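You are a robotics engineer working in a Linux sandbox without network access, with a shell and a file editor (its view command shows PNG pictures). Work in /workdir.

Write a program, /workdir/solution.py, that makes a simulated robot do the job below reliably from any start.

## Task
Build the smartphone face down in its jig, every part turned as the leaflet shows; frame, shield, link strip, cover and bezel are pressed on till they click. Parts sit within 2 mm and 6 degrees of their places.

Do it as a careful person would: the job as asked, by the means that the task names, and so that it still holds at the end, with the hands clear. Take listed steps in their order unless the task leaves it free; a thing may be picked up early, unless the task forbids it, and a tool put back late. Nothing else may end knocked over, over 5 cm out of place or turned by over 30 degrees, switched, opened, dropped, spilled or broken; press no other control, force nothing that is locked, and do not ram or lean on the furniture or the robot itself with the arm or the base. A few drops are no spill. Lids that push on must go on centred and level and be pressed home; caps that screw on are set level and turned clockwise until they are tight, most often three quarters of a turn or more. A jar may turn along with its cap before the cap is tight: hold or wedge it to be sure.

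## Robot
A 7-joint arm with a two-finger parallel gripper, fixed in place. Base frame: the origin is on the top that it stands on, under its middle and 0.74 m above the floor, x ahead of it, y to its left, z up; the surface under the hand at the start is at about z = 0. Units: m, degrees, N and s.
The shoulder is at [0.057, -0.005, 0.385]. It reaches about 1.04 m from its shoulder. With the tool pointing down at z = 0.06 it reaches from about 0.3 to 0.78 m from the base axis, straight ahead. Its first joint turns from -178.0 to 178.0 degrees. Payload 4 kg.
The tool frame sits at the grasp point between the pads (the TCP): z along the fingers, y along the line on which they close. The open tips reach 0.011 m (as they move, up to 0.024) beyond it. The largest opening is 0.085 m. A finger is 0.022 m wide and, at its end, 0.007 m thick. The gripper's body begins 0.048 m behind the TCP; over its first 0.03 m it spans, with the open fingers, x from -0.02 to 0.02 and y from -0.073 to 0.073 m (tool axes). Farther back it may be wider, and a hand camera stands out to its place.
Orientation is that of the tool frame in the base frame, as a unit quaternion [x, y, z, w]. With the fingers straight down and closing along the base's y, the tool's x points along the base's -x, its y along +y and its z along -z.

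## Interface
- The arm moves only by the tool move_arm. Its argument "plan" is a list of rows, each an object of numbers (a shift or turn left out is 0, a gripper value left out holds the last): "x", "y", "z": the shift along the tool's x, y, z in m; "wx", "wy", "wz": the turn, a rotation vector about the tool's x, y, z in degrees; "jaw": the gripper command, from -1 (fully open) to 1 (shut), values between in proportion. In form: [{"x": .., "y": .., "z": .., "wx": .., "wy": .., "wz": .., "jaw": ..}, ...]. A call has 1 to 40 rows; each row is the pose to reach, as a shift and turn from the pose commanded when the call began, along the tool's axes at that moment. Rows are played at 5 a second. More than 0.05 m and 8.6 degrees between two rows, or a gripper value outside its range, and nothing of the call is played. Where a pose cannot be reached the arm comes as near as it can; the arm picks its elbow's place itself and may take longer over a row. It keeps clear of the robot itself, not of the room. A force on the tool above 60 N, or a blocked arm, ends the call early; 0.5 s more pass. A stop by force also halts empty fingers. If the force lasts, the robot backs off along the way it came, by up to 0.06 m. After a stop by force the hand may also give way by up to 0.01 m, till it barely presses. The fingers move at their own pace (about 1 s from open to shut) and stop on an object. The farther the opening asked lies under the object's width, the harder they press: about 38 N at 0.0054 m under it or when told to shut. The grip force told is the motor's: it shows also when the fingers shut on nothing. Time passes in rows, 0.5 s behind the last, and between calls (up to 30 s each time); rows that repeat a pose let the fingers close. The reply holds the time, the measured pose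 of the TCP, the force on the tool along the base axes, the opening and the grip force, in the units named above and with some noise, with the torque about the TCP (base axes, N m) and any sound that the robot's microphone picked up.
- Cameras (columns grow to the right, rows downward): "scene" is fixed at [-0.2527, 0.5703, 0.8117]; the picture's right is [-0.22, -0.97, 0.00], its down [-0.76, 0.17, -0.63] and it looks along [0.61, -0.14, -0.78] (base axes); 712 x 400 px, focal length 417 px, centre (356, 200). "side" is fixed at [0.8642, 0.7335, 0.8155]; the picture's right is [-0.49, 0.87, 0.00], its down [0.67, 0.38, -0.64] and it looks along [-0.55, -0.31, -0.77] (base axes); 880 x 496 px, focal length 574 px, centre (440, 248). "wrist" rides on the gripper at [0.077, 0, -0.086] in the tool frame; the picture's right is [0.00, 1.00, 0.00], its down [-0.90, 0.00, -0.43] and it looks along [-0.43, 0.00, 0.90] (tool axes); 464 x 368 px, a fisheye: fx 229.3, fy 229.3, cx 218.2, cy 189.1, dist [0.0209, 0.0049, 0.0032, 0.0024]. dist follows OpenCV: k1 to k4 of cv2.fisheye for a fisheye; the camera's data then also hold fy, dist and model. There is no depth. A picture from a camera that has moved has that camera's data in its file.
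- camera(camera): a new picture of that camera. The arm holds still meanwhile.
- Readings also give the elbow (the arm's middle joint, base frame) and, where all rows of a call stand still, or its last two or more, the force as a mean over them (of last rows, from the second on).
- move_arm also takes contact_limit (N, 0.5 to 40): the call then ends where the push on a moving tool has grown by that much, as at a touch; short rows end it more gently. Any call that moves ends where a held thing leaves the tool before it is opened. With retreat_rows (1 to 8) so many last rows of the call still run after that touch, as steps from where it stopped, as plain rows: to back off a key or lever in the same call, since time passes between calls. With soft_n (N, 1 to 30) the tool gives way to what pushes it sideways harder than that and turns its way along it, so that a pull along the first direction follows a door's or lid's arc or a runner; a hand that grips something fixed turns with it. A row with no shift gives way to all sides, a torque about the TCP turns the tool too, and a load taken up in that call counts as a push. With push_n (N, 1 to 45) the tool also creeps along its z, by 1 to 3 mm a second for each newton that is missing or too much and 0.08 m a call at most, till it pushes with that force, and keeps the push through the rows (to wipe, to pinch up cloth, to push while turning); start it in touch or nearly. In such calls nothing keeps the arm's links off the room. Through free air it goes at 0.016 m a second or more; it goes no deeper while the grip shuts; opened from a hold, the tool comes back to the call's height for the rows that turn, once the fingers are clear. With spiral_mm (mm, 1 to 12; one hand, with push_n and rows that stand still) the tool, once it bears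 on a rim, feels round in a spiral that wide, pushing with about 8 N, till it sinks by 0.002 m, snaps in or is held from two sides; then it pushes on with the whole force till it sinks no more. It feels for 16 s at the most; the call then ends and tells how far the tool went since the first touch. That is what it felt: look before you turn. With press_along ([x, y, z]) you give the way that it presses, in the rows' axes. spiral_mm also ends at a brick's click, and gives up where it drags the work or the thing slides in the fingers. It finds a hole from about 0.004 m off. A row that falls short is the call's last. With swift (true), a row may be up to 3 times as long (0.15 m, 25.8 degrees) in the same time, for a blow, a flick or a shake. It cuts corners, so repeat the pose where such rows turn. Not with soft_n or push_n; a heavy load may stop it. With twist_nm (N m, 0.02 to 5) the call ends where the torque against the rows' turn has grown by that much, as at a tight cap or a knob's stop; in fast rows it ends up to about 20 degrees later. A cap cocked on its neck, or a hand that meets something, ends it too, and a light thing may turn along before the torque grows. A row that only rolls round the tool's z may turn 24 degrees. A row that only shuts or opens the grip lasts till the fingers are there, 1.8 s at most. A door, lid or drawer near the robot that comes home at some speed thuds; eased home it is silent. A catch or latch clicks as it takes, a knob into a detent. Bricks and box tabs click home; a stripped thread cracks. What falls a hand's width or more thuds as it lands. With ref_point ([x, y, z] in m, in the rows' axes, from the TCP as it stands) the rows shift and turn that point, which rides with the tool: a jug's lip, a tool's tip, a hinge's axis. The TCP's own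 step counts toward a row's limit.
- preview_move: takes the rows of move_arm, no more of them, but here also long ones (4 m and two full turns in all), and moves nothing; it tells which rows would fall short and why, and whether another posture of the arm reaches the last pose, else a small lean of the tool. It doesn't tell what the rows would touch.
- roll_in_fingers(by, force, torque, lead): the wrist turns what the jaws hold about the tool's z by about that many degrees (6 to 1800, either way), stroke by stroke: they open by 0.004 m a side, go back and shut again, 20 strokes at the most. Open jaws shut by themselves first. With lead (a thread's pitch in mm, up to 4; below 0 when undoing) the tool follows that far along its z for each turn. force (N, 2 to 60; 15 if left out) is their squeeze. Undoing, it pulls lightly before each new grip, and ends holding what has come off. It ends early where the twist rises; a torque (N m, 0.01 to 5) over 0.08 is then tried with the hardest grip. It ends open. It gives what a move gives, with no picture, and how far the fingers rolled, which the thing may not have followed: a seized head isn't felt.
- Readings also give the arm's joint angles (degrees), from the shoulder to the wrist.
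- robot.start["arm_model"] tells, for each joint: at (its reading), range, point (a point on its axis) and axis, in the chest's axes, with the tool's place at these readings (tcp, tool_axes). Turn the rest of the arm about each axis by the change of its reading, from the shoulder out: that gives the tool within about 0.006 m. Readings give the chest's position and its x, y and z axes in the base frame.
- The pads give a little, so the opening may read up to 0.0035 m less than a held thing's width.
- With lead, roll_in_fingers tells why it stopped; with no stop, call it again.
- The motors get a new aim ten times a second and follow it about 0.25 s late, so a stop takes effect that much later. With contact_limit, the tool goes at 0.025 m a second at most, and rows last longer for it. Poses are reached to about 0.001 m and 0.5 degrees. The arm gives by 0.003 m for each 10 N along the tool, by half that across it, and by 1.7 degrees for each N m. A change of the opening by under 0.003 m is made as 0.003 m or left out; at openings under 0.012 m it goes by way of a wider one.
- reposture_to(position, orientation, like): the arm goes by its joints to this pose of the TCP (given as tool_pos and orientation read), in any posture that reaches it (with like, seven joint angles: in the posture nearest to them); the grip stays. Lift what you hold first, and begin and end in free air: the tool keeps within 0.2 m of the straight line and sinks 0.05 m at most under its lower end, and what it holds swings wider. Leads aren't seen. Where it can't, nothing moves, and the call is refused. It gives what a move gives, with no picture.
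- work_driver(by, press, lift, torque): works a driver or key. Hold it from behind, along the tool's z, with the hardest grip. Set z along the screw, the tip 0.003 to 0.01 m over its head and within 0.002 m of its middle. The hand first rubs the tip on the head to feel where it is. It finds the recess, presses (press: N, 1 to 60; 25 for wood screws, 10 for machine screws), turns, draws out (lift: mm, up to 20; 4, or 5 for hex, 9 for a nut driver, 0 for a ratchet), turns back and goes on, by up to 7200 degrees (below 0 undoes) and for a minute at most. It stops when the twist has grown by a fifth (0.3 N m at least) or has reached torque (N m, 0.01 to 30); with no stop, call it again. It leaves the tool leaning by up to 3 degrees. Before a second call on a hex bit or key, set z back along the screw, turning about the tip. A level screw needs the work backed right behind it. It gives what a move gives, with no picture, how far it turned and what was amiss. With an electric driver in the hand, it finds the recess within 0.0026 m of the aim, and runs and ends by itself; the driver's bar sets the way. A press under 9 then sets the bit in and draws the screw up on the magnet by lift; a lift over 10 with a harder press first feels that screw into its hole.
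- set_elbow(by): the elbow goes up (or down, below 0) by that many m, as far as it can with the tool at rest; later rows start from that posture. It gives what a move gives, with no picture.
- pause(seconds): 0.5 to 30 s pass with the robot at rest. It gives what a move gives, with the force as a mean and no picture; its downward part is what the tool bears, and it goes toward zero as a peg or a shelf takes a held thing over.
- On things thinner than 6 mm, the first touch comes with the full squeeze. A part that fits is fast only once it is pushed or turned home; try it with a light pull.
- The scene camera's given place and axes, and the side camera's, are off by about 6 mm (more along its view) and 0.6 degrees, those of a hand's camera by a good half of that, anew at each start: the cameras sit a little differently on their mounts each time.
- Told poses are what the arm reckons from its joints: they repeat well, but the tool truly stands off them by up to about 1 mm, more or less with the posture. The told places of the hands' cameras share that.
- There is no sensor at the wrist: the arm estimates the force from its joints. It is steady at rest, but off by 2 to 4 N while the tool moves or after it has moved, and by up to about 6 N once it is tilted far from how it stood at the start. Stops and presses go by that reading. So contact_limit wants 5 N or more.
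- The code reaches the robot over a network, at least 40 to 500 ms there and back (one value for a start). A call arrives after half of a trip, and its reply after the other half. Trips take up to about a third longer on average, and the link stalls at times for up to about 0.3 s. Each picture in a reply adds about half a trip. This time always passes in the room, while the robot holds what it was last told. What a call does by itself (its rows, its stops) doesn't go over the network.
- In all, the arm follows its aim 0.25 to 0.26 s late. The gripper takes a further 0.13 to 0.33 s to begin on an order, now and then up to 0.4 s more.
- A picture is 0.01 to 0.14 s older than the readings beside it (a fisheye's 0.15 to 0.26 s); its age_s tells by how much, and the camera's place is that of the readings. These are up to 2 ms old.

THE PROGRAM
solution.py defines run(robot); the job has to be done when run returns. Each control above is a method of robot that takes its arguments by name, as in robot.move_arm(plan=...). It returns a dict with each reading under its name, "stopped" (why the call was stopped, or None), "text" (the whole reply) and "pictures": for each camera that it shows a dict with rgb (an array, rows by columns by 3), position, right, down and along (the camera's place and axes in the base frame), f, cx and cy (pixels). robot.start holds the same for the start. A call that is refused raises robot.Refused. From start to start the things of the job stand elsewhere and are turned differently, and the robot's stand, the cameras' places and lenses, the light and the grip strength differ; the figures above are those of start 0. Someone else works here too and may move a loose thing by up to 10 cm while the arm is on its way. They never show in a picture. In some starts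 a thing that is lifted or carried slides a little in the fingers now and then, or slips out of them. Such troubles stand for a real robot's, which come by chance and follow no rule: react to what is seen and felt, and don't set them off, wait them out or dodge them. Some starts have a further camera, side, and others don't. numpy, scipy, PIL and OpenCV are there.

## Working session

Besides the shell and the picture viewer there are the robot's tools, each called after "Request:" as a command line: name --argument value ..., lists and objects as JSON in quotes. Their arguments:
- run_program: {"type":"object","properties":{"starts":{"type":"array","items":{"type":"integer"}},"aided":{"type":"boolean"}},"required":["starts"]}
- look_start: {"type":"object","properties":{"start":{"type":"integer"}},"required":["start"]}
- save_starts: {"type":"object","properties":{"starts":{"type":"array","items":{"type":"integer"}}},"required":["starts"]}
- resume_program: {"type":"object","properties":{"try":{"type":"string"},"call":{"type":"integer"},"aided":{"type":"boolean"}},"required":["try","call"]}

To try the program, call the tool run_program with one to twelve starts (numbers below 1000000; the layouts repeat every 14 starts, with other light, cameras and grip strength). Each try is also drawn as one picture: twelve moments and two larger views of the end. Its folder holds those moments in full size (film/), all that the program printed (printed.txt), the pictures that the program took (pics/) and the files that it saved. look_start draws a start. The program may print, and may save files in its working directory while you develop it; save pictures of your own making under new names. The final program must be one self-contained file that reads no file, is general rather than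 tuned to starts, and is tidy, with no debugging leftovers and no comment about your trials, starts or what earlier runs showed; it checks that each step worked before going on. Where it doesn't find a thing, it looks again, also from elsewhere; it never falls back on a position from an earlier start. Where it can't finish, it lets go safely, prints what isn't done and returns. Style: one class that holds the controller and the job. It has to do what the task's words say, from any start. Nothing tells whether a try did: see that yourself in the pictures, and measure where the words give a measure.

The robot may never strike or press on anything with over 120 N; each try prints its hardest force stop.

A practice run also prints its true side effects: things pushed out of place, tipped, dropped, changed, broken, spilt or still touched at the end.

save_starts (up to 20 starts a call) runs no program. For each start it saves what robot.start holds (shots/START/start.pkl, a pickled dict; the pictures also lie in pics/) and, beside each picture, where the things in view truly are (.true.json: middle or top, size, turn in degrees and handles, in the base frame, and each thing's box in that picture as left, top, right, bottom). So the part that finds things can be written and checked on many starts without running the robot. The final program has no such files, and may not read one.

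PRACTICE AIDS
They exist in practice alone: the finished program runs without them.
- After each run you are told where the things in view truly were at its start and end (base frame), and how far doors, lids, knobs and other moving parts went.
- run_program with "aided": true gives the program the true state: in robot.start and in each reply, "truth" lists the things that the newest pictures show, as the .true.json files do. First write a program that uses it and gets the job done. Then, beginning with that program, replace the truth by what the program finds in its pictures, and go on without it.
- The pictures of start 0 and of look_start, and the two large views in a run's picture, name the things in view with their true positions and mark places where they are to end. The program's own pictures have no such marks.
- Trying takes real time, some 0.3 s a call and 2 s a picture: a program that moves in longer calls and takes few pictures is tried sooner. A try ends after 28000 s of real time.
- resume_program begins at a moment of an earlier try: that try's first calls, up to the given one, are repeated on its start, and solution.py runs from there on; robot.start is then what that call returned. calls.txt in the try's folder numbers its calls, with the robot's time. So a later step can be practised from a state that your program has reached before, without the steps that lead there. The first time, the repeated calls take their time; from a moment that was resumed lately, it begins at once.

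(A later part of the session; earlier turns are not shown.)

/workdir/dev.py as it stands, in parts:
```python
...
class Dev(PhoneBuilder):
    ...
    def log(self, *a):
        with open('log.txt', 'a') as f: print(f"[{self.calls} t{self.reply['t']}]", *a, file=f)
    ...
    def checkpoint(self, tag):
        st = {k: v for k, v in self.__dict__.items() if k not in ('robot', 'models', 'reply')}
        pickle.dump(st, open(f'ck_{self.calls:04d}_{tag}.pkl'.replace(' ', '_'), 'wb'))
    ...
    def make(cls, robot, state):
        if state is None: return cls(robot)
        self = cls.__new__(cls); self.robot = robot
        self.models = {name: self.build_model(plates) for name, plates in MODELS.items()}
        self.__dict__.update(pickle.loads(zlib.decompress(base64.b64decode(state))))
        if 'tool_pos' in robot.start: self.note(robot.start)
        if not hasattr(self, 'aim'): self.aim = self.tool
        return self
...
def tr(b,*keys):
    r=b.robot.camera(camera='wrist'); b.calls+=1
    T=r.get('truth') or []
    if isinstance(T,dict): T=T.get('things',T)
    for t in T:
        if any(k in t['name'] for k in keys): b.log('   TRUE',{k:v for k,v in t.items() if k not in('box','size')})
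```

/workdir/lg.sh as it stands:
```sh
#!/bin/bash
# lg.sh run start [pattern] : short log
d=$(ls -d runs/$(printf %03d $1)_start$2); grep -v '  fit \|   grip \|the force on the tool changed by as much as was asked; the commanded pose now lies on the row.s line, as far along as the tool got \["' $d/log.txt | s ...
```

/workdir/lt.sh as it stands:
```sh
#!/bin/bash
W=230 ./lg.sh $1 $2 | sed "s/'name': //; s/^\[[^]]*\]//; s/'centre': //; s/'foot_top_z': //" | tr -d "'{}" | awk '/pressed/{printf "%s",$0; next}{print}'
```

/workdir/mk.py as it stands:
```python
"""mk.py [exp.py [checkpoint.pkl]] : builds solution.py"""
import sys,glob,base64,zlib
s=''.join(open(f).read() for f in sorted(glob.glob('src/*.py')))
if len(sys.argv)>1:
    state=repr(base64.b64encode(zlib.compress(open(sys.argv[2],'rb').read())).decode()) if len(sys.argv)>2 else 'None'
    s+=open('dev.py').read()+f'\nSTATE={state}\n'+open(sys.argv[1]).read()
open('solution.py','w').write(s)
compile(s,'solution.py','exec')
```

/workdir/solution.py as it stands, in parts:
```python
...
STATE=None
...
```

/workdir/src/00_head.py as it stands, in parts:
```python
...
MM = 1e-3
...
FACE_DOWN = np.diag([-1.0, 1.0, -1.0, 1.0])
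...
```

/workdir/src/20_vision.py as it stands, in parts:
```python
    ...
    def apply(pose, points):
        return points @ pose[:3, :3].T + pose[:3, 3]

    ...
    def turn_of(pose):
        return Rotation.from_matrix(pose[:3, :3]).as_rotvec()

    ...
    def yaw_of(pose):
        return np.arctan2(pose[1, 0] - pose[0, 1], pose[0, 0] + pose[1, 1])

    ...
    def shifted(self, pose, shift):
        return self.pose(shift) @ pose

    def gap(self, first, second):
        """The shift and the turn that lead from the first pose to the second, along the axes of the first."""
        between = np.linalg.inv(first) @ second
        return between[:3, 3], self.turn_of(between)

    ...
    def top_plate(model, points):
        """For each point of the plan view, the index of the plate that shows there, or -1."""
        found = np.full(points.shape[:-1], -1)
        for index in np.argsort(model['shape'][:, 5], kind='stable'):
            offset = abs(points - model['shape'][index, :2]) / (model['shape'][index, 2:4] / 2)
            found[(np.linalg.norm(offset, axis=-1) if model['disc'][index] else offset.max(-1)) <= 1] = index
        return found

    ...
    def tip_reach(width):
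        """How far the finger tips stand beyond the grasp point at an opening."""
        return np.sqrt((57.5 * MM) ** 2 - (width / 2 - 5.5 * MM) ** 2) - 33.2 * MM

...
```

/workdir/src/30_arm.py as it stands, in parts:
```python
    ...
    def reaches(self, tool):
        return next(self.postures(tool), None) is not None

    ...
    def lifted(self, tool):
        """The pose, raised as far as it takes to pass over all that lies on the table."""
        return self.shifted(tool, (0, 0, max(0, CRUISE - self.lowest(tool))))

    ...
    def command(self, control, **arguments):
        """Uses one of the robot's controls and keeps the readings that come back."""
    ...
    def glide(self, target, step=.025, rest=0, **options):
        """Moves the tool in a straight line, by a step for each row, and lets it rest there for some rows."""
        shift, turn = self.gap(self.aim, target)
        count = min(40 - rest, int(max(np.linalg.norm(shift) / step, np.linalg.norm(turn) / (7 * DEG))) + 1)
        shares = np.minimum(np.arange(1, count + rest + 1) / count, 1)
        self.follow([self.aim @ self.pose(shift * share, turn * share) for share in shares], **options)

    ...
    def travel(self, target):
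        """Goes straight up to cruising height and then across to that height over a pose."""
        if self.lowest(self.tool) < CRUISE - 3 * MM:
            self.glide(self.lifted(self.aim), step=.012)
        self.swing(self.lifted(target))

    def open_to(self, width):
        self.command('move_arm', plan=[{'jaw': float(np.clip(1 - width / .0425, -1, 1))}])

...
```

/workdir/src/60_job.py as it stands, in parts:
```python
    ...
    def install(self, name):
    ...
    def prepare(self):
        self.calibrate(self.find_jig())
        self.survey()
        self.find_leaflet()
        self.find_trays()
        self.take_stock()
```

```bash
cd /workdir; ./lt.sh 21 6
```

```text
 CHECK link strip [-0.34, -0.4, 1.62] [3.5, 1.4, 0.2] 0.8575764894546264 0.5920542290824143
 TRUE orange link strip, [0.39, 0.318, 0.033], yaw: 180.0, tilt: 0, [0.032, 0.034]
 pressed tap 30.76 [-4.58 -3.79 22.07] 0 TRUE orange link strip, [0.39, 0.319, 0.031], yaw: 180.0, tilt: 0, [0.03, 0.032]
 pressed end+ 31.16 [-10.28 -2.94 35.61] 0 TRUE orange link strip, [0.39, 0.319, 0.031], yaw: 179.0, tilt: 1, [0.029, 0.033]
 pressed end- 30.76 [-5.72 -4.33 30.67] 0 TRUE orange link strip, [0.391, 0.32, 0.031], yaw: 178.0, tilt: 2, [0.029, 0.033]
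 TRUE orange link strip, [0.389, 0.315, 0.031], yaw: -180.0, tilt: 0, [0.03, 0.033]
 pressed 0,2.5 30.46 [-4.49 -4.04 24.02] 0 TRUE orange link strip, [0.39, 0.315, 0.031], yaw: -180.0, tilt: 0, [0.029, 0.032]
 TRUE orange link strip, [0.39, 0.315, 0.031], yaw: -180.0, tilt: 0, [0.03, 0.033]
 pressed 0,5 30.46 [-5.57 -3.81 21.4 ] 0 TRUE orange link strip, [0.39, 0.315, 0.031], yaw: -180.0, tilt: 0, [0.029, 0.032]
 TRUE orange link strip, [0.389, 0.314, 0.031], yaw: 180.0, tilt: 0, [0.03, 0.033]
 pressed 0,-3 30.36 [-4.93 -2.32 23.31] 0 TRUE orange link strip, [0.39, 0.315, 0.031], yaw: 180.0, tilt: 0, [0.029, 0.032]
 TRUE orange link strip, [0.389, 0.314, 0.031], yaw: 180.0, tilt: 0, [0.03, 0.033]
 pressed 2.5,0 30.56 [-5.67 -4.36 23.79] 0 TRUE orange link strip, [0.39, 0.315, 0.031], yaw: 180.0, tilt: 0, [0.029, 0.032]
 TRUE orange link strip, [0.386, 0.314, 0.031], yaw: -180.0, tilt: 0, [0.03, 0.033]
 pressed -2.5,0 29.96 [-3.45 -3.28 22.82] 0 TRUE orange link strip, [0.386, 0.314, 0.031], yaw: -180.0, tilt: 0, [0.029, 0.032]
 TRUE flat phone battery, [0.391, 0.319, 0.028], yaw: 180.0, tilt: 0, [0.025, 0.03]
 TRUE orange link strip, [0.39, 0.314, 0.031], yaw: -179.0, tilt: 0, [0.03, 0.033]
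 battery 0.0483 1.5 [390.5, 317.3, 53.0] [1.3, -0.0, -179.7]
 TRUE flat phone battery, [0.391, 0.319, 0.028], yaw: 180.0, tilt: 0, [0.025, 0.03]
 TRUE flat phone battery, [0.391, 0.319, 0.028], yaw: 180.0, tilt: 0, [0.025, 0.03]
 strip 0.0067 0.0
 TRUE orange link strip, [0.387, 0.312, 0.031], yaw: -178.0, tilt: 0, [0.03, 0.033]
 pressed nobat 31.16 [-1.23 0.97 4.81] 0 TRUE orange link strip, [0.388, 0.312, 0.031], yaw: -178.0, tilt: 0, [0.03, 0.032]
 pressed nobat 31.06 [-1.21 -0.9 10.33] 0 TRUE orange link strip, [0.388, 0.312, 0.031], yaw: -178.0, tilt: 0, [0.03, 0.032]
 pressed nobat 30.56 [-4.25 -2.87 19.29] 0 TRUE orange link strip, [0.388, 0.312, 0.031], yaw: -178.0, tilt: 0, [0.029, 0.032]
 pressed nobat 30.36 [-5.17 -5.69 29.14] 0 TRUE orange link strip, [0.388, 0.312, 0.031], yaw: -178.0, tilt: 0, [0.029, 0.032]
```

```bash
cd /workdir; python3 - <<'E'
import pickle
V={6:['charging board','main board'],9:['charging board','main board','shield'],
20:['motor','charging board','loudspeaker','silver camera','gold camera','earpiece','main board','battery','shield'],
23:['battery'],26:['charging board','main board','battery','shield'],12:['main board']}
K={tuple(pickle.load(open(f'shots/{s}/start.pkl','rb'))['joint angles']):v for s,v in V.items()}
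print(K)
open('e_x2.py','w').write(f'K={K!r}\n'+'''
KEY={'link strip':'strip','frame':'frame','shield':'shield'}
def run(robot):
    b=Dev.make(robot,STATE)
    parts=min(K.items(),key=lambda kv:np.abs(np.array(kv[0])-robot.start['joint angles']).sum())[1]
    b.log('PARTS',parts)
    def press(name,place=(0,0),force=30):
        b.open_to(0); n0=b.snaps
        pose=b.poses[name]
        top=b.models[name]['shape'][b.top_plate(b.models[name],np.array([place]))[0],5]
        point=b.apply(pose,np.r_[place,top])+(0,0,b.tip_reach(0))
        tools=[b.pose(point,(0,0,b.yaw_of(pose)+turn))@FACE_DOWN for turn in np.arange(4)*np.pi/2]
        tool=min((t for t in tools if b.reaches(t)),key=lambda t:np.linalg.norm(b.gap(b.tool,t)[1]))
        b.travel(tool); b.glide(b.shifted(tool,(0,0,.003)),step=.008,rest=2); tr(b,KEY[name])
        for dz in (0,1,2,3,4.5,6,8,10,12,14,16,18,20,22):
            side=np.clip(.8*(tool[:3,3]-b.tool[:3,3])[:2],-MM,MM)
            b.glide(b.pose(np.r_[b.aim[:2,3]+side,tool[2,3]-dz*MM],b.turn_of(tool)),step=MM,rest=3)
            b.log('pressed',name,dz,np.round((b.tool[:3,3]-tool[:3,3])*1e3,1),round((b.tool[2,3]-b.tip_reach(0))*1e3,1),b.force.round(1),b.snaps-n0); tr(b,KEY[name])
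            if b.snaps>n0 or b.force[2]>48: break
        b.glide(b.shifted(tool,(0,0,.003)),step=2*MM); tr(b,KEY[name])
        b.glide(b.lifted(b.aim),step=.008)
    b.press=press
    try:
        b.quiet=1; b.prepare(); b.quiet=0
        for n in ['display','frame']+parts+['link strip']:
            b.log('=====',n); b.install(n); b.command('pause',seconds=.5); b.checkpoint(n)
    except Exception: traceback.print_exc()
''')
E
python3 mk.py e_x2.py
```

```text
{(13.7, 25.1, -24.1, 107.7, 13.1, 49.9, 135.6): ['charging board', 'main board'], (22.2, 33.2, 50.6, 86.0, -26.2, 73.2, -148.5): ['charging board', 'main board', 'shield'], (67.8, 35.9, -5.5, 82.9, 3.7, 61.4, 106.0): ['motor', 'charging board', 'loudspeaker', 'silver camera', 'gold camera', 'earpiece', 'main board', 'battery', 'shield'], (-32.7, 45.4, -62.0, 94.1, 43.0, 67.4, 140.2): ['battery'], (26.8, 25.9, 58.4, 95.4, -23.1, 71.8, -143.6): ['charging board', 'main board', 'battery', 'shield'], (46.8, 23.4, -7.9, 107.8, 4.1, 49.1, 123.3): ['main board']}
```

Request:
run_program --starts '[6,9,20,23,26,12]' --aided true

```text
start 6: the program ran to its end; ended at 150 s after 88 calls; force stops 0; side effects: none; picture: runs/022_start6/film.png
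truly, at the start (base frame, m): display panel middle [0.451, 0.46, 0.008], turned 61.0 degrees; black loudspeaker middle [0.151, 0.326, 0.014], turned 178.0 degrees; blue charging board middle [0.097, 0.327, 0.013], turned 178.0 degrees; vibration motor middle [0.103, 0.389, 0.014], turned 178.0 degrees; green main board middle [0.144, 0.264, 0.014], turned 178.0 degrees; white earpiece middle [0.251, 0.385, 0.014], turned 178.0 degrees; gold camera middle [0.201, 0.386, 0.014], turned 178.0 degrees; silver camera middle [0.153, 0.388, 0.015], turned 178.0 degrees; flat phone battery middle [0.347, 0.451, 0.002], turned 58.0 degrees; phone frame middle [0.599, 0.303, 0.013], turned 90.0 degrees; copper shield middle [0.203, 0.269, 0.009], turned 140.0 degrees; orange link strip middle [0.034, 0.357, 0.012], turned 178.0 degrees; teal phone cover middle [0.726, 0.336, 0.009], turned -178.0 degrees; camera bezel middle [0.221, 0.337, 0.013], turned 178.0 degrees; smartphone leaflet middle [0.391, 0.018, 0.133], turned 166.0 degrees; phone jig middle [0.39, 0.305, 0.013], turned 180.0 degrees
truly, at the end (base frame, m): display panel middle [0.39, 0.305, 0.022], turned 180.0 degrees; black loudspeaker middle [0.151, 0.326, 0.014], turned 178.0 degrees; blue charging board middle [0.097, 0.327, 0.013], turned 178.0 degrees; vibration motor middle [0.103, 0.389, 0.014], turned 178.0 degrees; green main board middle [0.144, 0.264, 0.014], turned 178.0 degrees; white earpiece middle [0.251, 0.385, 0.014], turned 178.0 degrees; gold camera middle [0.201, 0.386, 0.014], turned 178.0 degrees; silver camera middle [0.153, 0.388, 0.015], turned 178.0 degrees; flat phone battery middle [0.347, 0.451, 0.002], turned 58.0 degrees; phone frame middle [0.599, 0.303, 0.013], turned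 90.0 degrees; copper shield middle [0.203, 0.269, 0.009], turned 140.0 degrees; orange link strip middle [0.034, 0.357, 0.012], turned 178.0 degrees; teal phone cover middle [0.726, 0.336, 0.009], turned -178.0 degrees; camera bezel middle [0.221, 0.337, 0.013], turned 178.0 degrees; phone jig middle [0.39, 0.305, 0.013], turned 180.0 degrees; blue parts tray middle [0.634, 0.332, 0.006], turned -178.0 degrees
Traceback (most recent call last):
  File "solution.py", line 1125, in run
    b.log('=====',n); b.install(n); b.command('pause',seconds=.5); b.checkpoint(n)
                                                                   ~~~~~~~~~~~~^^^
  File "solution.py", line 1080, in checkpoint
    pickle.dump(st, open(f'ck_{self.calls:04d}_{tag}.pkl'.replace(' ', '_'), 'wb'))
    ~~~~~~~~~~~^^^^^^^^^^^^^^^^^^^^^^^^^^^^^^^^^^^^^^^^^^^^^^^^^^^^^^^^^^^^^^^^^^^^
AttributeError: Can't get local object 'run.<locals>.press'

start 9: the program ran to its end; ended at 160 s after 94 calls; force stops 0; side effects: none; picture: runs/022_start9/film.png
truly, at the start (base frame, m): display panel middle [0.756, -0.29, 0.013], turned 27.0 degrees; black loudspeaker middle [0.272, 0.117, 0.014], turned 135.0 degrees; blue charging board middle [0.234, 0.155, 0.013], turned 135.0 degrees; vibration motor middle [0.281, 0.196, 0.014], turned 135.0 degrees; green main board middle [0.225, 0.076, 0.014], turned 135.0 degrees; white earpiece middle [0.385, 0.091, 0.014], turned 135.0 degrees; gold camera middle [0.35, 0.127, 0.014], turned 135.0 degrees; silver camera middle [0.316, 0.161, 0.015], turned 135.0 degrees; flat phone battery middle [0.445, 0.138, 0.002], turned 139.0 degrees; phone frame middle [0.553, -0.247, 0.013], turned -122.0 degrees; copper shield middle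 [0.286, 0.046, 0.01], turned 119.0 degrees; orange link strip middle [0.209, 0.22, 0.012], turned 135.0 degrees; teal phone cover middle [0.696, -0.283, 0.009], turned 140.0 degrees; camera bezel middle [0.332, 0.077, 0.013], turned 135.0 degrees; phone jig middle [0.421, -0.06, 0.013], turned 135.0 degrees; blue parts tray middle [0.625, -0.224, 0.006], turned 140.0 degrees
truly, at the end (base frame, m): display panel middle [0.421, -0.06, 0.022], turned 135.0 degrees; black loudspeaker middle [0.272, 0.117, 0.014], turned 135.0 degrees; blue charging board middle [0.234, 0.155, 0.013], turned 135.0 degrees; vibration motor middle [0.281, 0.196, 0.014], turned 135.0 degrees; green main board middle [0.225, 0.076, 0.014], turned 135.0 degrees; white earpiece middle [0.385, 0.091, 0.014], turned 135.0 degrees; gold camera middle [0.35, 0.127, 0.014], turned 135.0 degrees; silver camera middle [0.316, 0.161, 0.015], turned 135.0 degrees; flat phone battery middle [0.445, 0.138, 0.002], turned 139.0 degrees; phone frame middle [0.553, -0.247, 0.013], turned -122.0 degrees; copper shield middle [0.286, 0.046, 0.01], turned 119.0 degrees; orange link strip middle [0.209, 0.22, 0.012], turned 135.0 degrees; teal phone cover middle [0.696, -0.283, 0.009], turned 140.0 degrees; camera bezel middle [0.332, 0.077, 0.013], turned 135.0 degrees; phone jig middle [0.421, -0.06, 0.013], turned 135.0 degrees; smartphone leaflet middle [0.272, -0.27, 0.133], turned 127.0 degrees
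Traceback (most recent call last):
  File "solution.py", line 1125, in run
    b.log('=====',n); b.install(n); b.command('pause',seconds=.5); b.checkpoint(n)
                                                                   ~~~~~~~~~~~~^^^
  File "solution.py", line 1080, in checkpoint
    pickle.dump(st, open(f'ck_{self.calls:04d}_{tag}.pkl'.replace(' ', '_'), 'wb'))
    ~~~~~~~~~~~^^^^^^^^^^^^^^^^^^^^^^^^^^^^^^^^^^^^^^^^^^^^^^^^^^^^^^^^^^^^^^^^^^^^
AttributeError: Can't get local object 'run.<locals>.press'

start 20: the program ran to its end; ended at 142 s after 88 calls; force stops 0; side effects: none; picture: runs/022_start20/film.png
truly, at the start (base frame, m): display panel middle [0.451, 0.46, 0.008], turned 61.0 degrees; black loudspeaker middle [0.151, 0.326, 0.014], turned 178.0 degrees; blue charging board middle [0.097, 0.327, 0.013], turned 178.0 degrees; vibration motor middle [0.103, 0.389, 0.014], turned 178.0 degrees; green main board middle [0.144, 0.264, 0.014], turned 178.0 degrees; white earpiece middle [0.251, 0.385, 0.014], turned 178.0 degrees; gold camera middle [0.201, 0.386, 0.014], turned 178.0 degrees; silver camera middle [0.153, 0.388, 0.015], turned 178.0 degrees; flat phone battery middle [0.347, 0.451, 0.002], turned 58.0 degrees; phone frame middle [0.599, 0.303, 0.013], turned 90.0 degrees; copper shield middle [0.203, 0.269, 0.009], turned 140.0 degrees; orange link strip middle [0.034, 0.357, 0.012], turned 178.0 degrees; teal phone cover middle [0.726, 0.336, 0.009], turned -178.0 degrees; camera bezel middle [0.221, 0.337, 0.013], turned 178.0 degrees; blue parts tray middle [0.141, 0.326, 0.007], turned 178.0 degrees; phone jig middle [0.39, 0.305, 0.013], turned 180.0 degrees
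truly, at the end (base frame, m): display panel middle [0.39, 0.305, 0.022], turned -180.0 degrees; black loudspeaker middle [0.151, 0.326, 0.014], turned 178.0 degrees; blue charging board middle [0.097, 0.327, 0.013], turned 178.0 degrees; vibration motor middle [0.103, 0.389, 0.014], turned 178.0 degrees; green main board middle [0.144, 0.264, 0.014], turned 178.0 degrees; white earpiece middle [0.251, 0.385, 0.014], turned 178.0 degrees; gold camera middle [0.201, 0.386, 0.014], turned 178.0 degrees; silver camera middle [0.153, 0.388, 0.015], turned 178.0 degrees; flat phone battery middle [0.347, 0.451, 0.002], turned 58.0 degrees; phone frame middle [0.599, 0.303, 0.013], turned 90.0 degrees; copper shield middle [0.203, 0.269, 0.009], turned 140.0 degrees; orange link strip middle [0.034, 0.357, 0.012], turned 178.0 degrees; teal phone cover middle [0.726, 0.336, 0.009], turned -178.0 degrees; camera bezel middle [0.221, 0.337, 0.013], turned 178.0 degrees; phone jig middle [0.39, 0.305, 0.013], turned -180.0 degrees; blue parts tray middle [0.634, 0.332, 0.006], turned -178.0 degrees
Traceback (most recent call last):
  File "solution.py", line 1125, in run
    b.log('=====',n); b.install(n); b.command('pause',seconds=.5); b.checkpoint(n)
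                                                                   ~~~~~~~~~~~~^^^
  File "solution.py", line 1080, in checkpoint
    pickle.dump(st, open(f'ck_{self.calls:04d}_{tag}.pkl'.replace(' ', '_'), 'wb'))
    ~~~~~~~~~~~^^^^^^^^^^^^^^^^^^^^^^^^^^^^^^^^^^^^^^^^^^^^^^^^^^^^^^^^^^^^^^^^^^^^
AttributeError: Can't get local object 'run.<locals>.press'

start 23: the program ran to its end; ended at 171 s after 92 calls; force stops 0; side effects: none; picture: runs/022_start23/film.png
truly, at the start (base frame, m): display panel middle [0.756, -0.29, 0.013], turned 27.0 degrees; black loudspeaker middle [0.272, 0.117, 0.014], turned 135.0 degrees; blue charging board middle [0.234, 0.155, 0.013], turned 135.0 degrees; vibration motor middle [0.281, 0.196, 0.014], turned 135.0 degrees; green main board middle [0.225, 0.076, 0.014], turned 135.0 degrees; white earpiece middle [0.385, 0.091, 0.014], turned 135.0 degrees; gold camera middle [0.35, 0.127, 0.014], turned 135.0 degrees; silver camera middle [0.316, 0.161, 0.015], turned 135.0 degrees; flat phone battery middle [0.445, 0.138, 0.002], turned 139.0 degrees; phone frame middle [0.553, -0.247, 0.013], turned -122.0 degrees; copper shield middle [0.286, 0.046, 0.01], turned 119.0 degrees; orange link strip middle [0.209, 0.22, 0.012], turned 135.0 degrees; teal phone cover middle [0.696, -0.282, 0.009], turned 140.0 degrees; camera bezel middle [0.332, 0.077, 0.013], turned 135.0 degrees; phone jig middle [0.421, -0.06, 0.013], turned 135.0 degrees; blue parts tray middle [0.625, -0.223, 0.006], turned 140.0 degrees
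truly, at the end (base frame, m): display panel middle [0.421, -0.06, 0.022], turned 135.0 degrees; black loudspeaker middle [0.272, 0.117, 0.014], turned 135.0 degrees; blue charging board middle [0.234, 0.155, 0.013], turned 135.0 degrees; vibration motor middle [0.281, 0.196, 0.014], turned 135.0 degrees; green main board middle [0.225, 0.076, 0.014], turned 135.0 degrees; white earpiece middle [0.385, 0.091, 0.014], turned 135.0 degrees; gold camera middle [0.35, 0.127, 0.014], turned 135.0 degrees; silver camera middle [0.316, 0.161, 0.015], turned 135.0 degrees; flat phone battery middle [0.445, 0.138, 0.002], turned 139.0 degrees; phone frame middle [0.553, -0.247, 0.013], turned -122.0 degrees; copper shield middle [0.286, 0.046, 0.01], turned 119.0 degrees; orange link strip middle [0.209, 0.22, 0.012], turned 135.0 degrees; teal phone cover middle [0.696, -0.282, 0.009], turned 140.0 degrees; camera bezel middle [0.332, 0.077, 0.013], turned 135.0 degrees; phone jig middle [0.421, -0.06, 0.013], turned 135.0 degrees; smartphone leaflet middle [0.272, -0.27, 0.133], turned 127.0 degrees
Traceback (most recent call last):
  File "solution.py", line 1125, in run
    b.log('=====',n); b.install(n); b.command('pause',seconds=.5); b.checkpoint(n)
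                                                                   ~~~~~~~~~~~~^^^
  File "solution.py", line 1080, in checkpoint
    pickle.dump(st, open(f'ck_{self.calls:04d}_{tag}.pkl'.replace(' ', '_'), 'wb'))
    ~~~~~~~~~~~^^^^^^^^^^^^^^^^^^^^^^^^^^^^^^^^^^^^^^^^^^^^^^^^^^^^^^^^^^^^^^^^^^^^
AttributeError: Can't get local object 'run.<locals>.press'

start 26: the program ran to its end; ended at 165 s after 87 calls; force stops 0; side effects: none; picture: runs/022_start26/film.png
truly, at the start (base frame, m): display panel middle [0.629, 0.308, 0.013], turned 178.0 degrees; black loudspeaker middle [0.251, 0.324, 0.014], turned 178.0 degrees; blue charging board middle [0.197, 0.326, 0.013], turned 178.0 degrees; vibration motor middle [0.203, 0.388, 0.014], turned 178.0 degrees; green main board middle [0.244, 0.262, 0.014], turned 178.0 degrees; white earpiece middle [0.351, 0.383, 0.014], turned 178.0 degrees; gold camera middle [0.301, 0.384, 0.014], turned 178.0 degrees; silver camera middle [0.253, 0.386, 0.015], turned 178.0 degrees; flat phone battery middle [0.579, 0.466, 0.002], turned -73.0 degrees; phone frame middle [0.727, 0.363, 0.013], turned 129.0 degrees; copper shield middle [0.171, 0.264, 0.012], turned 178.0 degrees; orange link strip middle [0.134, 0.356, 0.012], turned 178.0 degrees; teal phone cover middle [0.814, 0.299, 0.009], turned 177.0 degrees; camera bezel middle [0.322, 0.336, 0.013], turned 178.0 degrees; smartphone leaflet middle [0.426, 0.054, 0.133], turned 173.0 degrees
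truly, at the end (base frame, m): display panel middle [0.49, 0.305, 0.022], turned 180.0 degrees; black loudspeaker middle [0.251, 0.324, 0.014], turned 178.0 degrees; blue charging board middle [0.197, 0.326, 0.013], turned 178.0 degrees; vibration motor middle [0.203, 0.388, 0.014], turned 178.0 degrees; green main board middle [0.244, 0.262, 0.014], turned 178.0 degrees; white earpiece middle [0.351, 0.383, 0.014], turned 178.0 degrees; gold camera middle [0.301, 0.384, 0.014], turned 178.0 degrees; silver camera middle [0.253, 0.386, 0.015], turned 178.0 degrees; flat phone battery middle [0.579, 0.466, 0.002], turned -73.0 degrees; phone frame middle [0.727, 0.363, 0.013], turned 129.0 degrees; copper shield middle [0.171, 0.264, 0.012], turned 178.0 degrees; orange link strip middle [0.134, 0.356, 0.012], turned 178.0 degrees; teal phone cover middle [0.814, 0.299, 0.009], turned 177.0 degrees; camera bezel middle [0.322, 0.336, 0.013], turned 178.0 degrees; phone jig middle [0.49, 0.305, 0.013], turned 180.0 degrees; blue parts tray middle [0.722, 0.304, 0.006], turned 177.0 degrees
Traceback (most recent call last):
  File "solution.py", line 1125, in run
    b.log('=====',n); b.install(n); b.command('pause',seconds=.5); b.checkpoint(n)
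                                                                   ~~~~~~~~~~~~^^^
  File "solution.py", line 1080, in checkpoint
    pickle.dump(st, open(f'ck_{self.calls:04d}_{tag}.pkl'.replace(' ', '_'), 'wb'))
    ~~~~~~~~~~~^^^^^^^^^^^^^^^^^^^^^^^^^^^^^^^^^^^^^^^^^^^^^^^^^^^^^^^^^^^^^^^^^^^^
AttributeError: Can't get local object 'run.<locals>.press'

start 12: the program ran to its end; ended at 152 s after 88 calls; force stops 0; side effects: none; picture: runs/022_start12/film.png
truly, at the start (base frame, m): display panel middle [0.629, 0.308, 0.013], turned 178.0 degrees; black loudspeaker middle [0.251, 0.324, 0.014], turned 178.0 degrees; blue charging board middle [0.197, 0.326, 0.013], turned 178.0 degrees; vibration motor middle [0.203, 0.388, 0.014], turned 178.0 degrees; green main board middle [0.244, 0.262, 0.014], turned 178.0 degrees; white earpiece middle [0.351, 0.383, 0.014], turned 178.0 degrees; gold camera middle [0.301, 0.384, 0.014], turned 178.0 degrees; silver camera middle [0.253, 0.386, 0.015], turned 178.0 degrees; flat phone battery middle [0.579, 0.466, 0.002], turned -73.0 degrees; phone frame middle [0.727, 0.363, 0.013], turned 129.0 degrees; copper shield middle [0.171, 0.264, 0.012], turned 178.0 degrees; orange link strip middle [0.134, 0.356, 0.012], turned 178.0 degrees; teal phone cover middle [0.814, 0.299, 0.009], turned 177.0 degrees; camera bezel middle [0.322, 0.336, 0.013], turned 178.0 degrees; blue parts tray middle [0.241, 0.324, 0.007], turned 178.0 degrees; phone jig middle [0.49, 0.305, 0.013], turned 180.0 degrees
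truly, at the end (base frame, m): display panel middle [0.49, 0.305, 0.022], turned -180.0 degrees; black loudspeaker middle [0.251, 0.324, 0.014], turned 178.0 degrees; blue charging board middle [0.197, 0.326, 0.013], turned 178.0 degrees; vibration motor middle [0.203, 0.388, 0.014], turned 178.0 degrees; green main board middle [0.244, 0.262, 0.014], turned 178.0 degrees; white earpiece middle [0.351, 0.383, 0.014], turned 178.0 degrees; gold camera middle [0.301, 0.384, 0.014], turned 178.0 degrees; silver camera middle [0.253, 0.386, 0.015], turned 178.0 degrees; flat phone battery middle [0.579, 0.466, 0.002], turned -73.0 degrees; phone frame middle [0.727, 0.363, 0.013], turned 129.0 degrees; copper shield middle [0.171, 0.264, 0.012], turned 178.0 degrees; orange link strip middle [0.134, 0.356, 0.012], turned 178.0 degrees; teal phone cover middle [0.814, 0.299, 0.009], turned 177.0 degrees; camera bezel middle [0.322, 0.336, 0.013], turned 178.0 degrees; phone jig middle [0.49, 0.305, 0.013], turned -180.0 degrees; blue parts tray middle [0.241, 0.324, 0.007], turned 178.0 degrees
Traceback (most recent call last):
  File "solution.py", line 1125, in run
    b.log('=====',n); b.install(n); b.command('pause',seconds=.5); b.checkpoint(n)
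                                                                   ~~~~~~~~~~~~^^^
  File "solution.py", line 1080, in checkpoint
    pickle.dump(st, open(f'ck_{self.calls:04d}_{tag}.pkl'.replace(' ', '_'), 'wb'))
    ~~~~~~~~~~~^^^^^^^^^^^^^^^^^^^^^^^^^^^^^^^^^^^^^^^^^^^^^^^^^^^^^^^^^^^^^^^^^^^^
AttributeError: Can't get local object 'run.<locals>.press'
```

```bash
cd /workdir; sed -i "s/if k not in ('robot', 'models', 'reply')}/if k not in ('robot', 'models', 'reply') and not callable(v)}/" dev.py; python3 mk.py e_x2.py
```

```text
(no output)
```

Request:
run_program --starts '[6,9,20,23]' --aided true

```text
start 6: the program ran to its end; ended at 492 s after 345 calls; force stops 0; side effects: none; picture: runs/023_start6/film.png
truly, at the start (base frame, m): display panel middle [0.451, 0.46, 0.008], turned 61.0 degrees; black loudspeaker middle [0.151, 0.326, 0.014], turned 178.0 degrees; blue charging board middle [0.097, 0.327, 0.013], turned 178.0 degrees; vibration motor middle [0.103, 0.389, 0.014], turned 178.0 degrees; green main board middle [0.144, 0.264, 0.014], turned 178.0 degrees; white earpiece middle [0.251, 0.385, 0.014], turned 178.0 degrees; gold camera middle [0.201, 0.386, 0.014], turned 178.0 degrees; silver camera middle [0.153, 0.388, 0.015], turned 178.0 degrees; flat phone battery middle [0.347, 0.451, 0.002], turned 58.0 degrees; phone frame middle [0.599, 0.303, 0.013], turned 90.0 degrees; copper shield middle [0.203, 0.269, 0.009], turned 140.0 degrees; orange link strip middle [0.034, 0.357, 0.012], turned 178.0 degrees; teal phone cover middle [0.726, 0.336, 0.009], turned -178.0 degrees; camera bezel middle [0.221, 0.337, 0.013], turned 178.0 degrees; smartphone leaflet middle [0.391, 0.018, 0.133], turned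 166.0 degrees; phone jig middle [0.39, 0.305, 0.013], turned 180.0 degrees
truly, at the end (base frame, m): display panel middle [0.39, 0.305, 0.022], turned -180.0 degrees; black loudspeaker middle [0.151, 0.326, 0.014], turned 178.0 degrees; blue charging board middle [0.389, 0.356, 0.028], turned -180.0 degrees; vibration motor middle [0.103, 0.389, 0.014], turned 178.0 degrees; green main board middle [0.39, 0.275, 0.029], turned 180.0 degrees; white earpiece middle [0.251, 0.385, 0.014], turned 178.0 degrees; gold camera middle [0.201, 0.386, 0.014], turned 178.0 degrees; silver camera middle [0.153, 0.388, 0.015], turned 178.0 degrees; flat phone battery middle [0.347, 0.451, 0.002], turned 58.0 degrees; phone frame middle [0.39, 0.305, 0.026], turned 180.0 degrees; copper shield middle [0.203, 0.269, 0.009], turned 140.0 degrees; orange link strip middle [0.389, 0.318, 0.033], turned 179.0 degrees; teal phone cover middle [0.726, 0.336, 0.009], turned -178.0 degrees; camera bezel middle [0.221, 0.337, 0.013], turned 178.0 degrees; phone jig middle [0.39, 0.305, 0.013], turned -180.0 degrees; blue parts tray middle [0.634, 0.332, 0.006], turned -178.0 degrees

start 9: the program ran to its end; ended at 569 s after 407 calls; force stops 0; side effects: none; picture: runs/023_start9/film.png
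truly, at the start (base frame, m): display panel middle [0.756, -0.29, 0.013], turned 27.0 degrees; black loudspeaker middle [0.272, 0.117, 0.014], turned 135.0 degrees; blue charging board middle [0.234, 0.155, 0.013], turned 135.0 degrees; vibration motor middle [0.281, 0.196, 0.014], turned 135.0 degrees; green main board middle [0.225, 0.076, 0.014], turned 135.0 degrees; white earpiece middle [0.385, 0.091, 0.014], turned 135.0 degrees; gold camera middle [0.35, 0.127, 0.014], turned 135.0 degrees; silver camera middle [0.316, 0.161, 0.015], turned 135.0 degrees; flat phone battery middle [0.445, 0.138, 0.002], turned 139.0 degrees; phone frame middle [0.553, -0.247, 0.013], turned -122.0 degrees; copper shield middle [0.286, 0.046, 0.01], turned 119.0 degrees; orange link strip middle [0.209, 0.22, 0.012], turned 135.0 degrees; teal phone cover middle [0.696, -0.283, 0.009], turned 140.0 degrees; camera bezel middle [0.332, 0.077, 0.013], turned 135.0 degrees; phone jig middle [0.421, -0.06, 0.013], turned 135.0 degrees; blue parts tray middle [0.625, -0.224, 0.006], turned 140.0 degrees
truly, at the end (base frame, m): display panel middle [0.42, -0.06, 0.022], turned 135.0 degrees; black loudspeaker middle [0.272, 0.117, 0.014], turned 135.0 degrees; blue charging board middle [0.456, -0.023, 0.028], turned 135.0 degrees; vibration motor middle [0.28, 0.196, 0.014], turned 135.0 degrees; green main board middle [0.4, -0.08, 0.029], turned 135.0 degrees; white earpiece middle [0.385, 0.092, 0.014], turned 135.0 degrees; gold camera middle [0.35, 0.127, 0.014], turned 135.0 degrees; silver camera middle [0.316, 0.161, 0.015], turned 135.0 degrees; flat phone battery middle [0.445, 0.138, 0.002], turned 139.0 degrees; phone frame middle [0.42, -0.06, 0.026], turned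 135.0 degrees; copper shield middle [0.411, -0.091, 0.032], turned 135.0 degrees; orange link strip middle [0.429, -0.049, 0.033], turned 134.0 degrees; teal phone cover middle [0.696, -0.283, 0.009], turned 140.0 degrees; camera bezel middle [0.331, 0.078, 0.013], turned 135.0 degrees; phone jig middle [0.421, -0.06, 0.013], turned 135.0 degrees; smartphone leaflet middle [0.272, -0.27, 0.133], turned 127.0 degrees

start 20: the program ran to its end; ended at 712 s after 535 calls; force stops 0; side effects: sp tray small is still touched; picture: runs/023_start20/film.png
truly, at the start (base frame, m): display panel middle [0.451, 0.46, 0.008], turned 61.0 degrees; black loudspeaker middle [0.151, 0.326, 0.014], turned 178.0 degrees; blue charging board middle [0.097, 0.327, 0.013], turned 178.0 degrees; vibration motor middle [0.103, 0.389, 0.014], turned 178.0 degrees; green main board middle [0.144, 0.264, 0.014], turned 178.0 degrees; white earpiece middle [0.251, 0.385, 0.014], turned 178.0 degrees; gold camera middle [0.201, 0.386, 0.014], turned 178.0 degrees; silver camera middle [0.153, 0.388, 0.015], turned 178.0 degrees; flat phone battery middle [0.347, 0.451, 0.002], turned 58.0 degrees; phone frame middle [0.599, 0.303, 0.013], turned 90.0 degrees; copper shield middle [0.203, 0.269, 0.009], turned 140.0 degrees; orange link strip middle [0.034, 0.357, 0.012], turned 178.0 degrees; teal phone cover middle [0.726, 0.336, 0.009], turned -178.0 degrees; camera bezel middle [0.221, 0.337, 0.013], turned 178.0 degrees; blue parts tray middle [0.141, 0.326, 0.007], turned 178.0 degrees; phone jig middle [0.39, 0.305, 0.013], turned 180.0 degrees
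truly, at the end (base frame, m): display panel middle [0.39, 0.305, 0.022], turned -180.0 degrees; black loudspeaker middle [0.409, 0.357, 0.028], turned -180.0 degrees; blue charging board middle [0.389, 0.357, 0.028], turned 180.0 degrees; vibration motor middle [0.37, 0.357, 0.028], turned -180.0 degrees; green main board middle [0.39, 0.276, 0.029], turned 180.0 degrees; white earpiece middle [0.406, 0.253, 0.028], turned -180.0 degrees; gold camera middle [0.387, 0.253, 0.029], turned 180.0 degrees; silver camera middle [0.372, 0.253, 0.029], turned 180.0 degrees; flat phone battery middle [0.39, 0.319, 0.028], turned -180.0 degrees; phone frame middle [0.39, 0.305, 0.026], turned -180.0 degrees; copper shield middle [0.183, 0.32, 0.005], turned 149.0 degrees; orange link strip middle [0.035, 0.356, 0.012], turned 177.0 degrees; teal phone cover middle [0.726, 0.336, 0.009], turned -178.0 degrees; camera bezel middle [0.222, 0.333, 0.013], turned 177.0 degrees; blue parts tray middle [0.142, 0.323, 0.007], turned 177.0 degrees; phone jig middle [0.39, 0.305, 0.013], turned -180.0 degrees
Traceback (most recent call last):
  File "solution.py", line 1125, in run
    b.log('=====',n); b.install(n); b.command('pause',seconds=.5); b.checkpoint(n)
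                      ~~~~~~~~~^^^
  File "solution.py", line 1034, in install
    self.take(name, plan, views)
    ~~~~~~~~~^^^^^^^^^^^^^^^^^^^
  File "solution.py", line 923, in take
    raise Trouble(f'the fingers missed the {name}')
<run_path>.Trouble: the fingers missed the shield

start 23: the program ran to its end; ended at 347 s after 227 calls; force stops 0; side effects: sp link is still touched; picture: runs/023_start23/film.png
truly, at the start (base frame, m): display panel middle [0.756, -0.29, 0.013], turned 27.0 degrees; black loudspeaker middle [0.272, 0.117, 0.014], turned 135.0 degrees; blue charging board middle [0.234, 0.155, 0.013], turned 135.0 degrees; vibration motor middle [0.281, 0.196, 0.014], turned 135.0 degrees; green main board middle [0.225, 0.076, 0.014], turned 135.0 degrees; white earpiece middle [0.385, 0.091, 0.014], turned 135.0 degrees; gold camera middle [0.35, 0.127, 0.014], turned 135.0 degrees; silver camera middle [0.316, 0.161, 0.015], turned 135.0 degrees; flat phone battery middle [0.445, 0.138, 0.002], turned 139.0 degrees; phone frame middle [0.553, -0.247, 0.013], turned -122.0 degrees; copper shield middle [0.286, 0.046, 0.01], turned 119.0 degrees; orange link strip middle [0.209, 0.22, 0.012], turned 135.0 degrees; teal phone cover middle [0.696, -0.282, 0.009], turned 140.0 degrees; camera bezel middle [0.332, 0.077, 0.013], turned 135.0 degrees; phone jig middle [0.421, -0.06, 0.013], turned 135.0 degrees; blue parts tray middle [0.625, -0.223, 0.006], turned 140.0 degrees
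truly, at the end (base frame, m): display panel middle [0.421, -0.06, 0.022], turned 135.0 degrees; black loudspeaker middle [0.272, 0.117, 0.014], turned 135.0 degrees; blue charging board middle [0.234, 0.155, 0.013], turned 135.0 degrees; vibration motor middle [0.281, 0.196, 0.014], turned 135.0 degrees; green main board middle [0.225, 0.076, 0.014], turned 135.0 degrees; white earpiece middle [0.385, 0.091, 0.014], turned 135.0 degrees; gold camera middle [0.35, 0.127, 0.014], turned 135.0 degrees; silver camera middle [0.316, 0.161, 0.015], turned 135.0 degrees; flat phone battery middle [0.43, -0.05, 0.028], turned 135.0 degrees; phone frame middle [0.421, -0.06, 0.026], turned 135.0 degrees; copper shield middle [0.286, 0.046, 0.01], turned 119.0 degrees; orange link strip middle [0.209, 0.22, 0.013], turned 135.0 degrees; teal phone cover middle [0.696, -0.282, 0.009], turned 140.0 degrees; camera bezel middle [0.332, 0.077, 0.013], turned 135.0 degrees; blue parts tray middle [0.265, 0.124, 0.007], turned 135.0 degrees; phone jig middle [0.421, -0.06, 0.013], turned 135.0 degrees
Traceback (most recent call last):
  File "solution.py", line 1125, in run
    b.log('=====',n); b.install(n); b.command('pause',seconds=.5); b.checkpoint(n)
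                      ~~~~~~~~~^^^
  File "solution.py", line 1034, in install
    self.take(name, plan, views)
    ~~~~~~~~~^^^^^^^^^^^^^^^^^^^
  File "solution.py", line 923, in take
    raise Trouble(f'the fingers missed the {name}')
<run_path>.Trouble: the fingers missed the link strip
```

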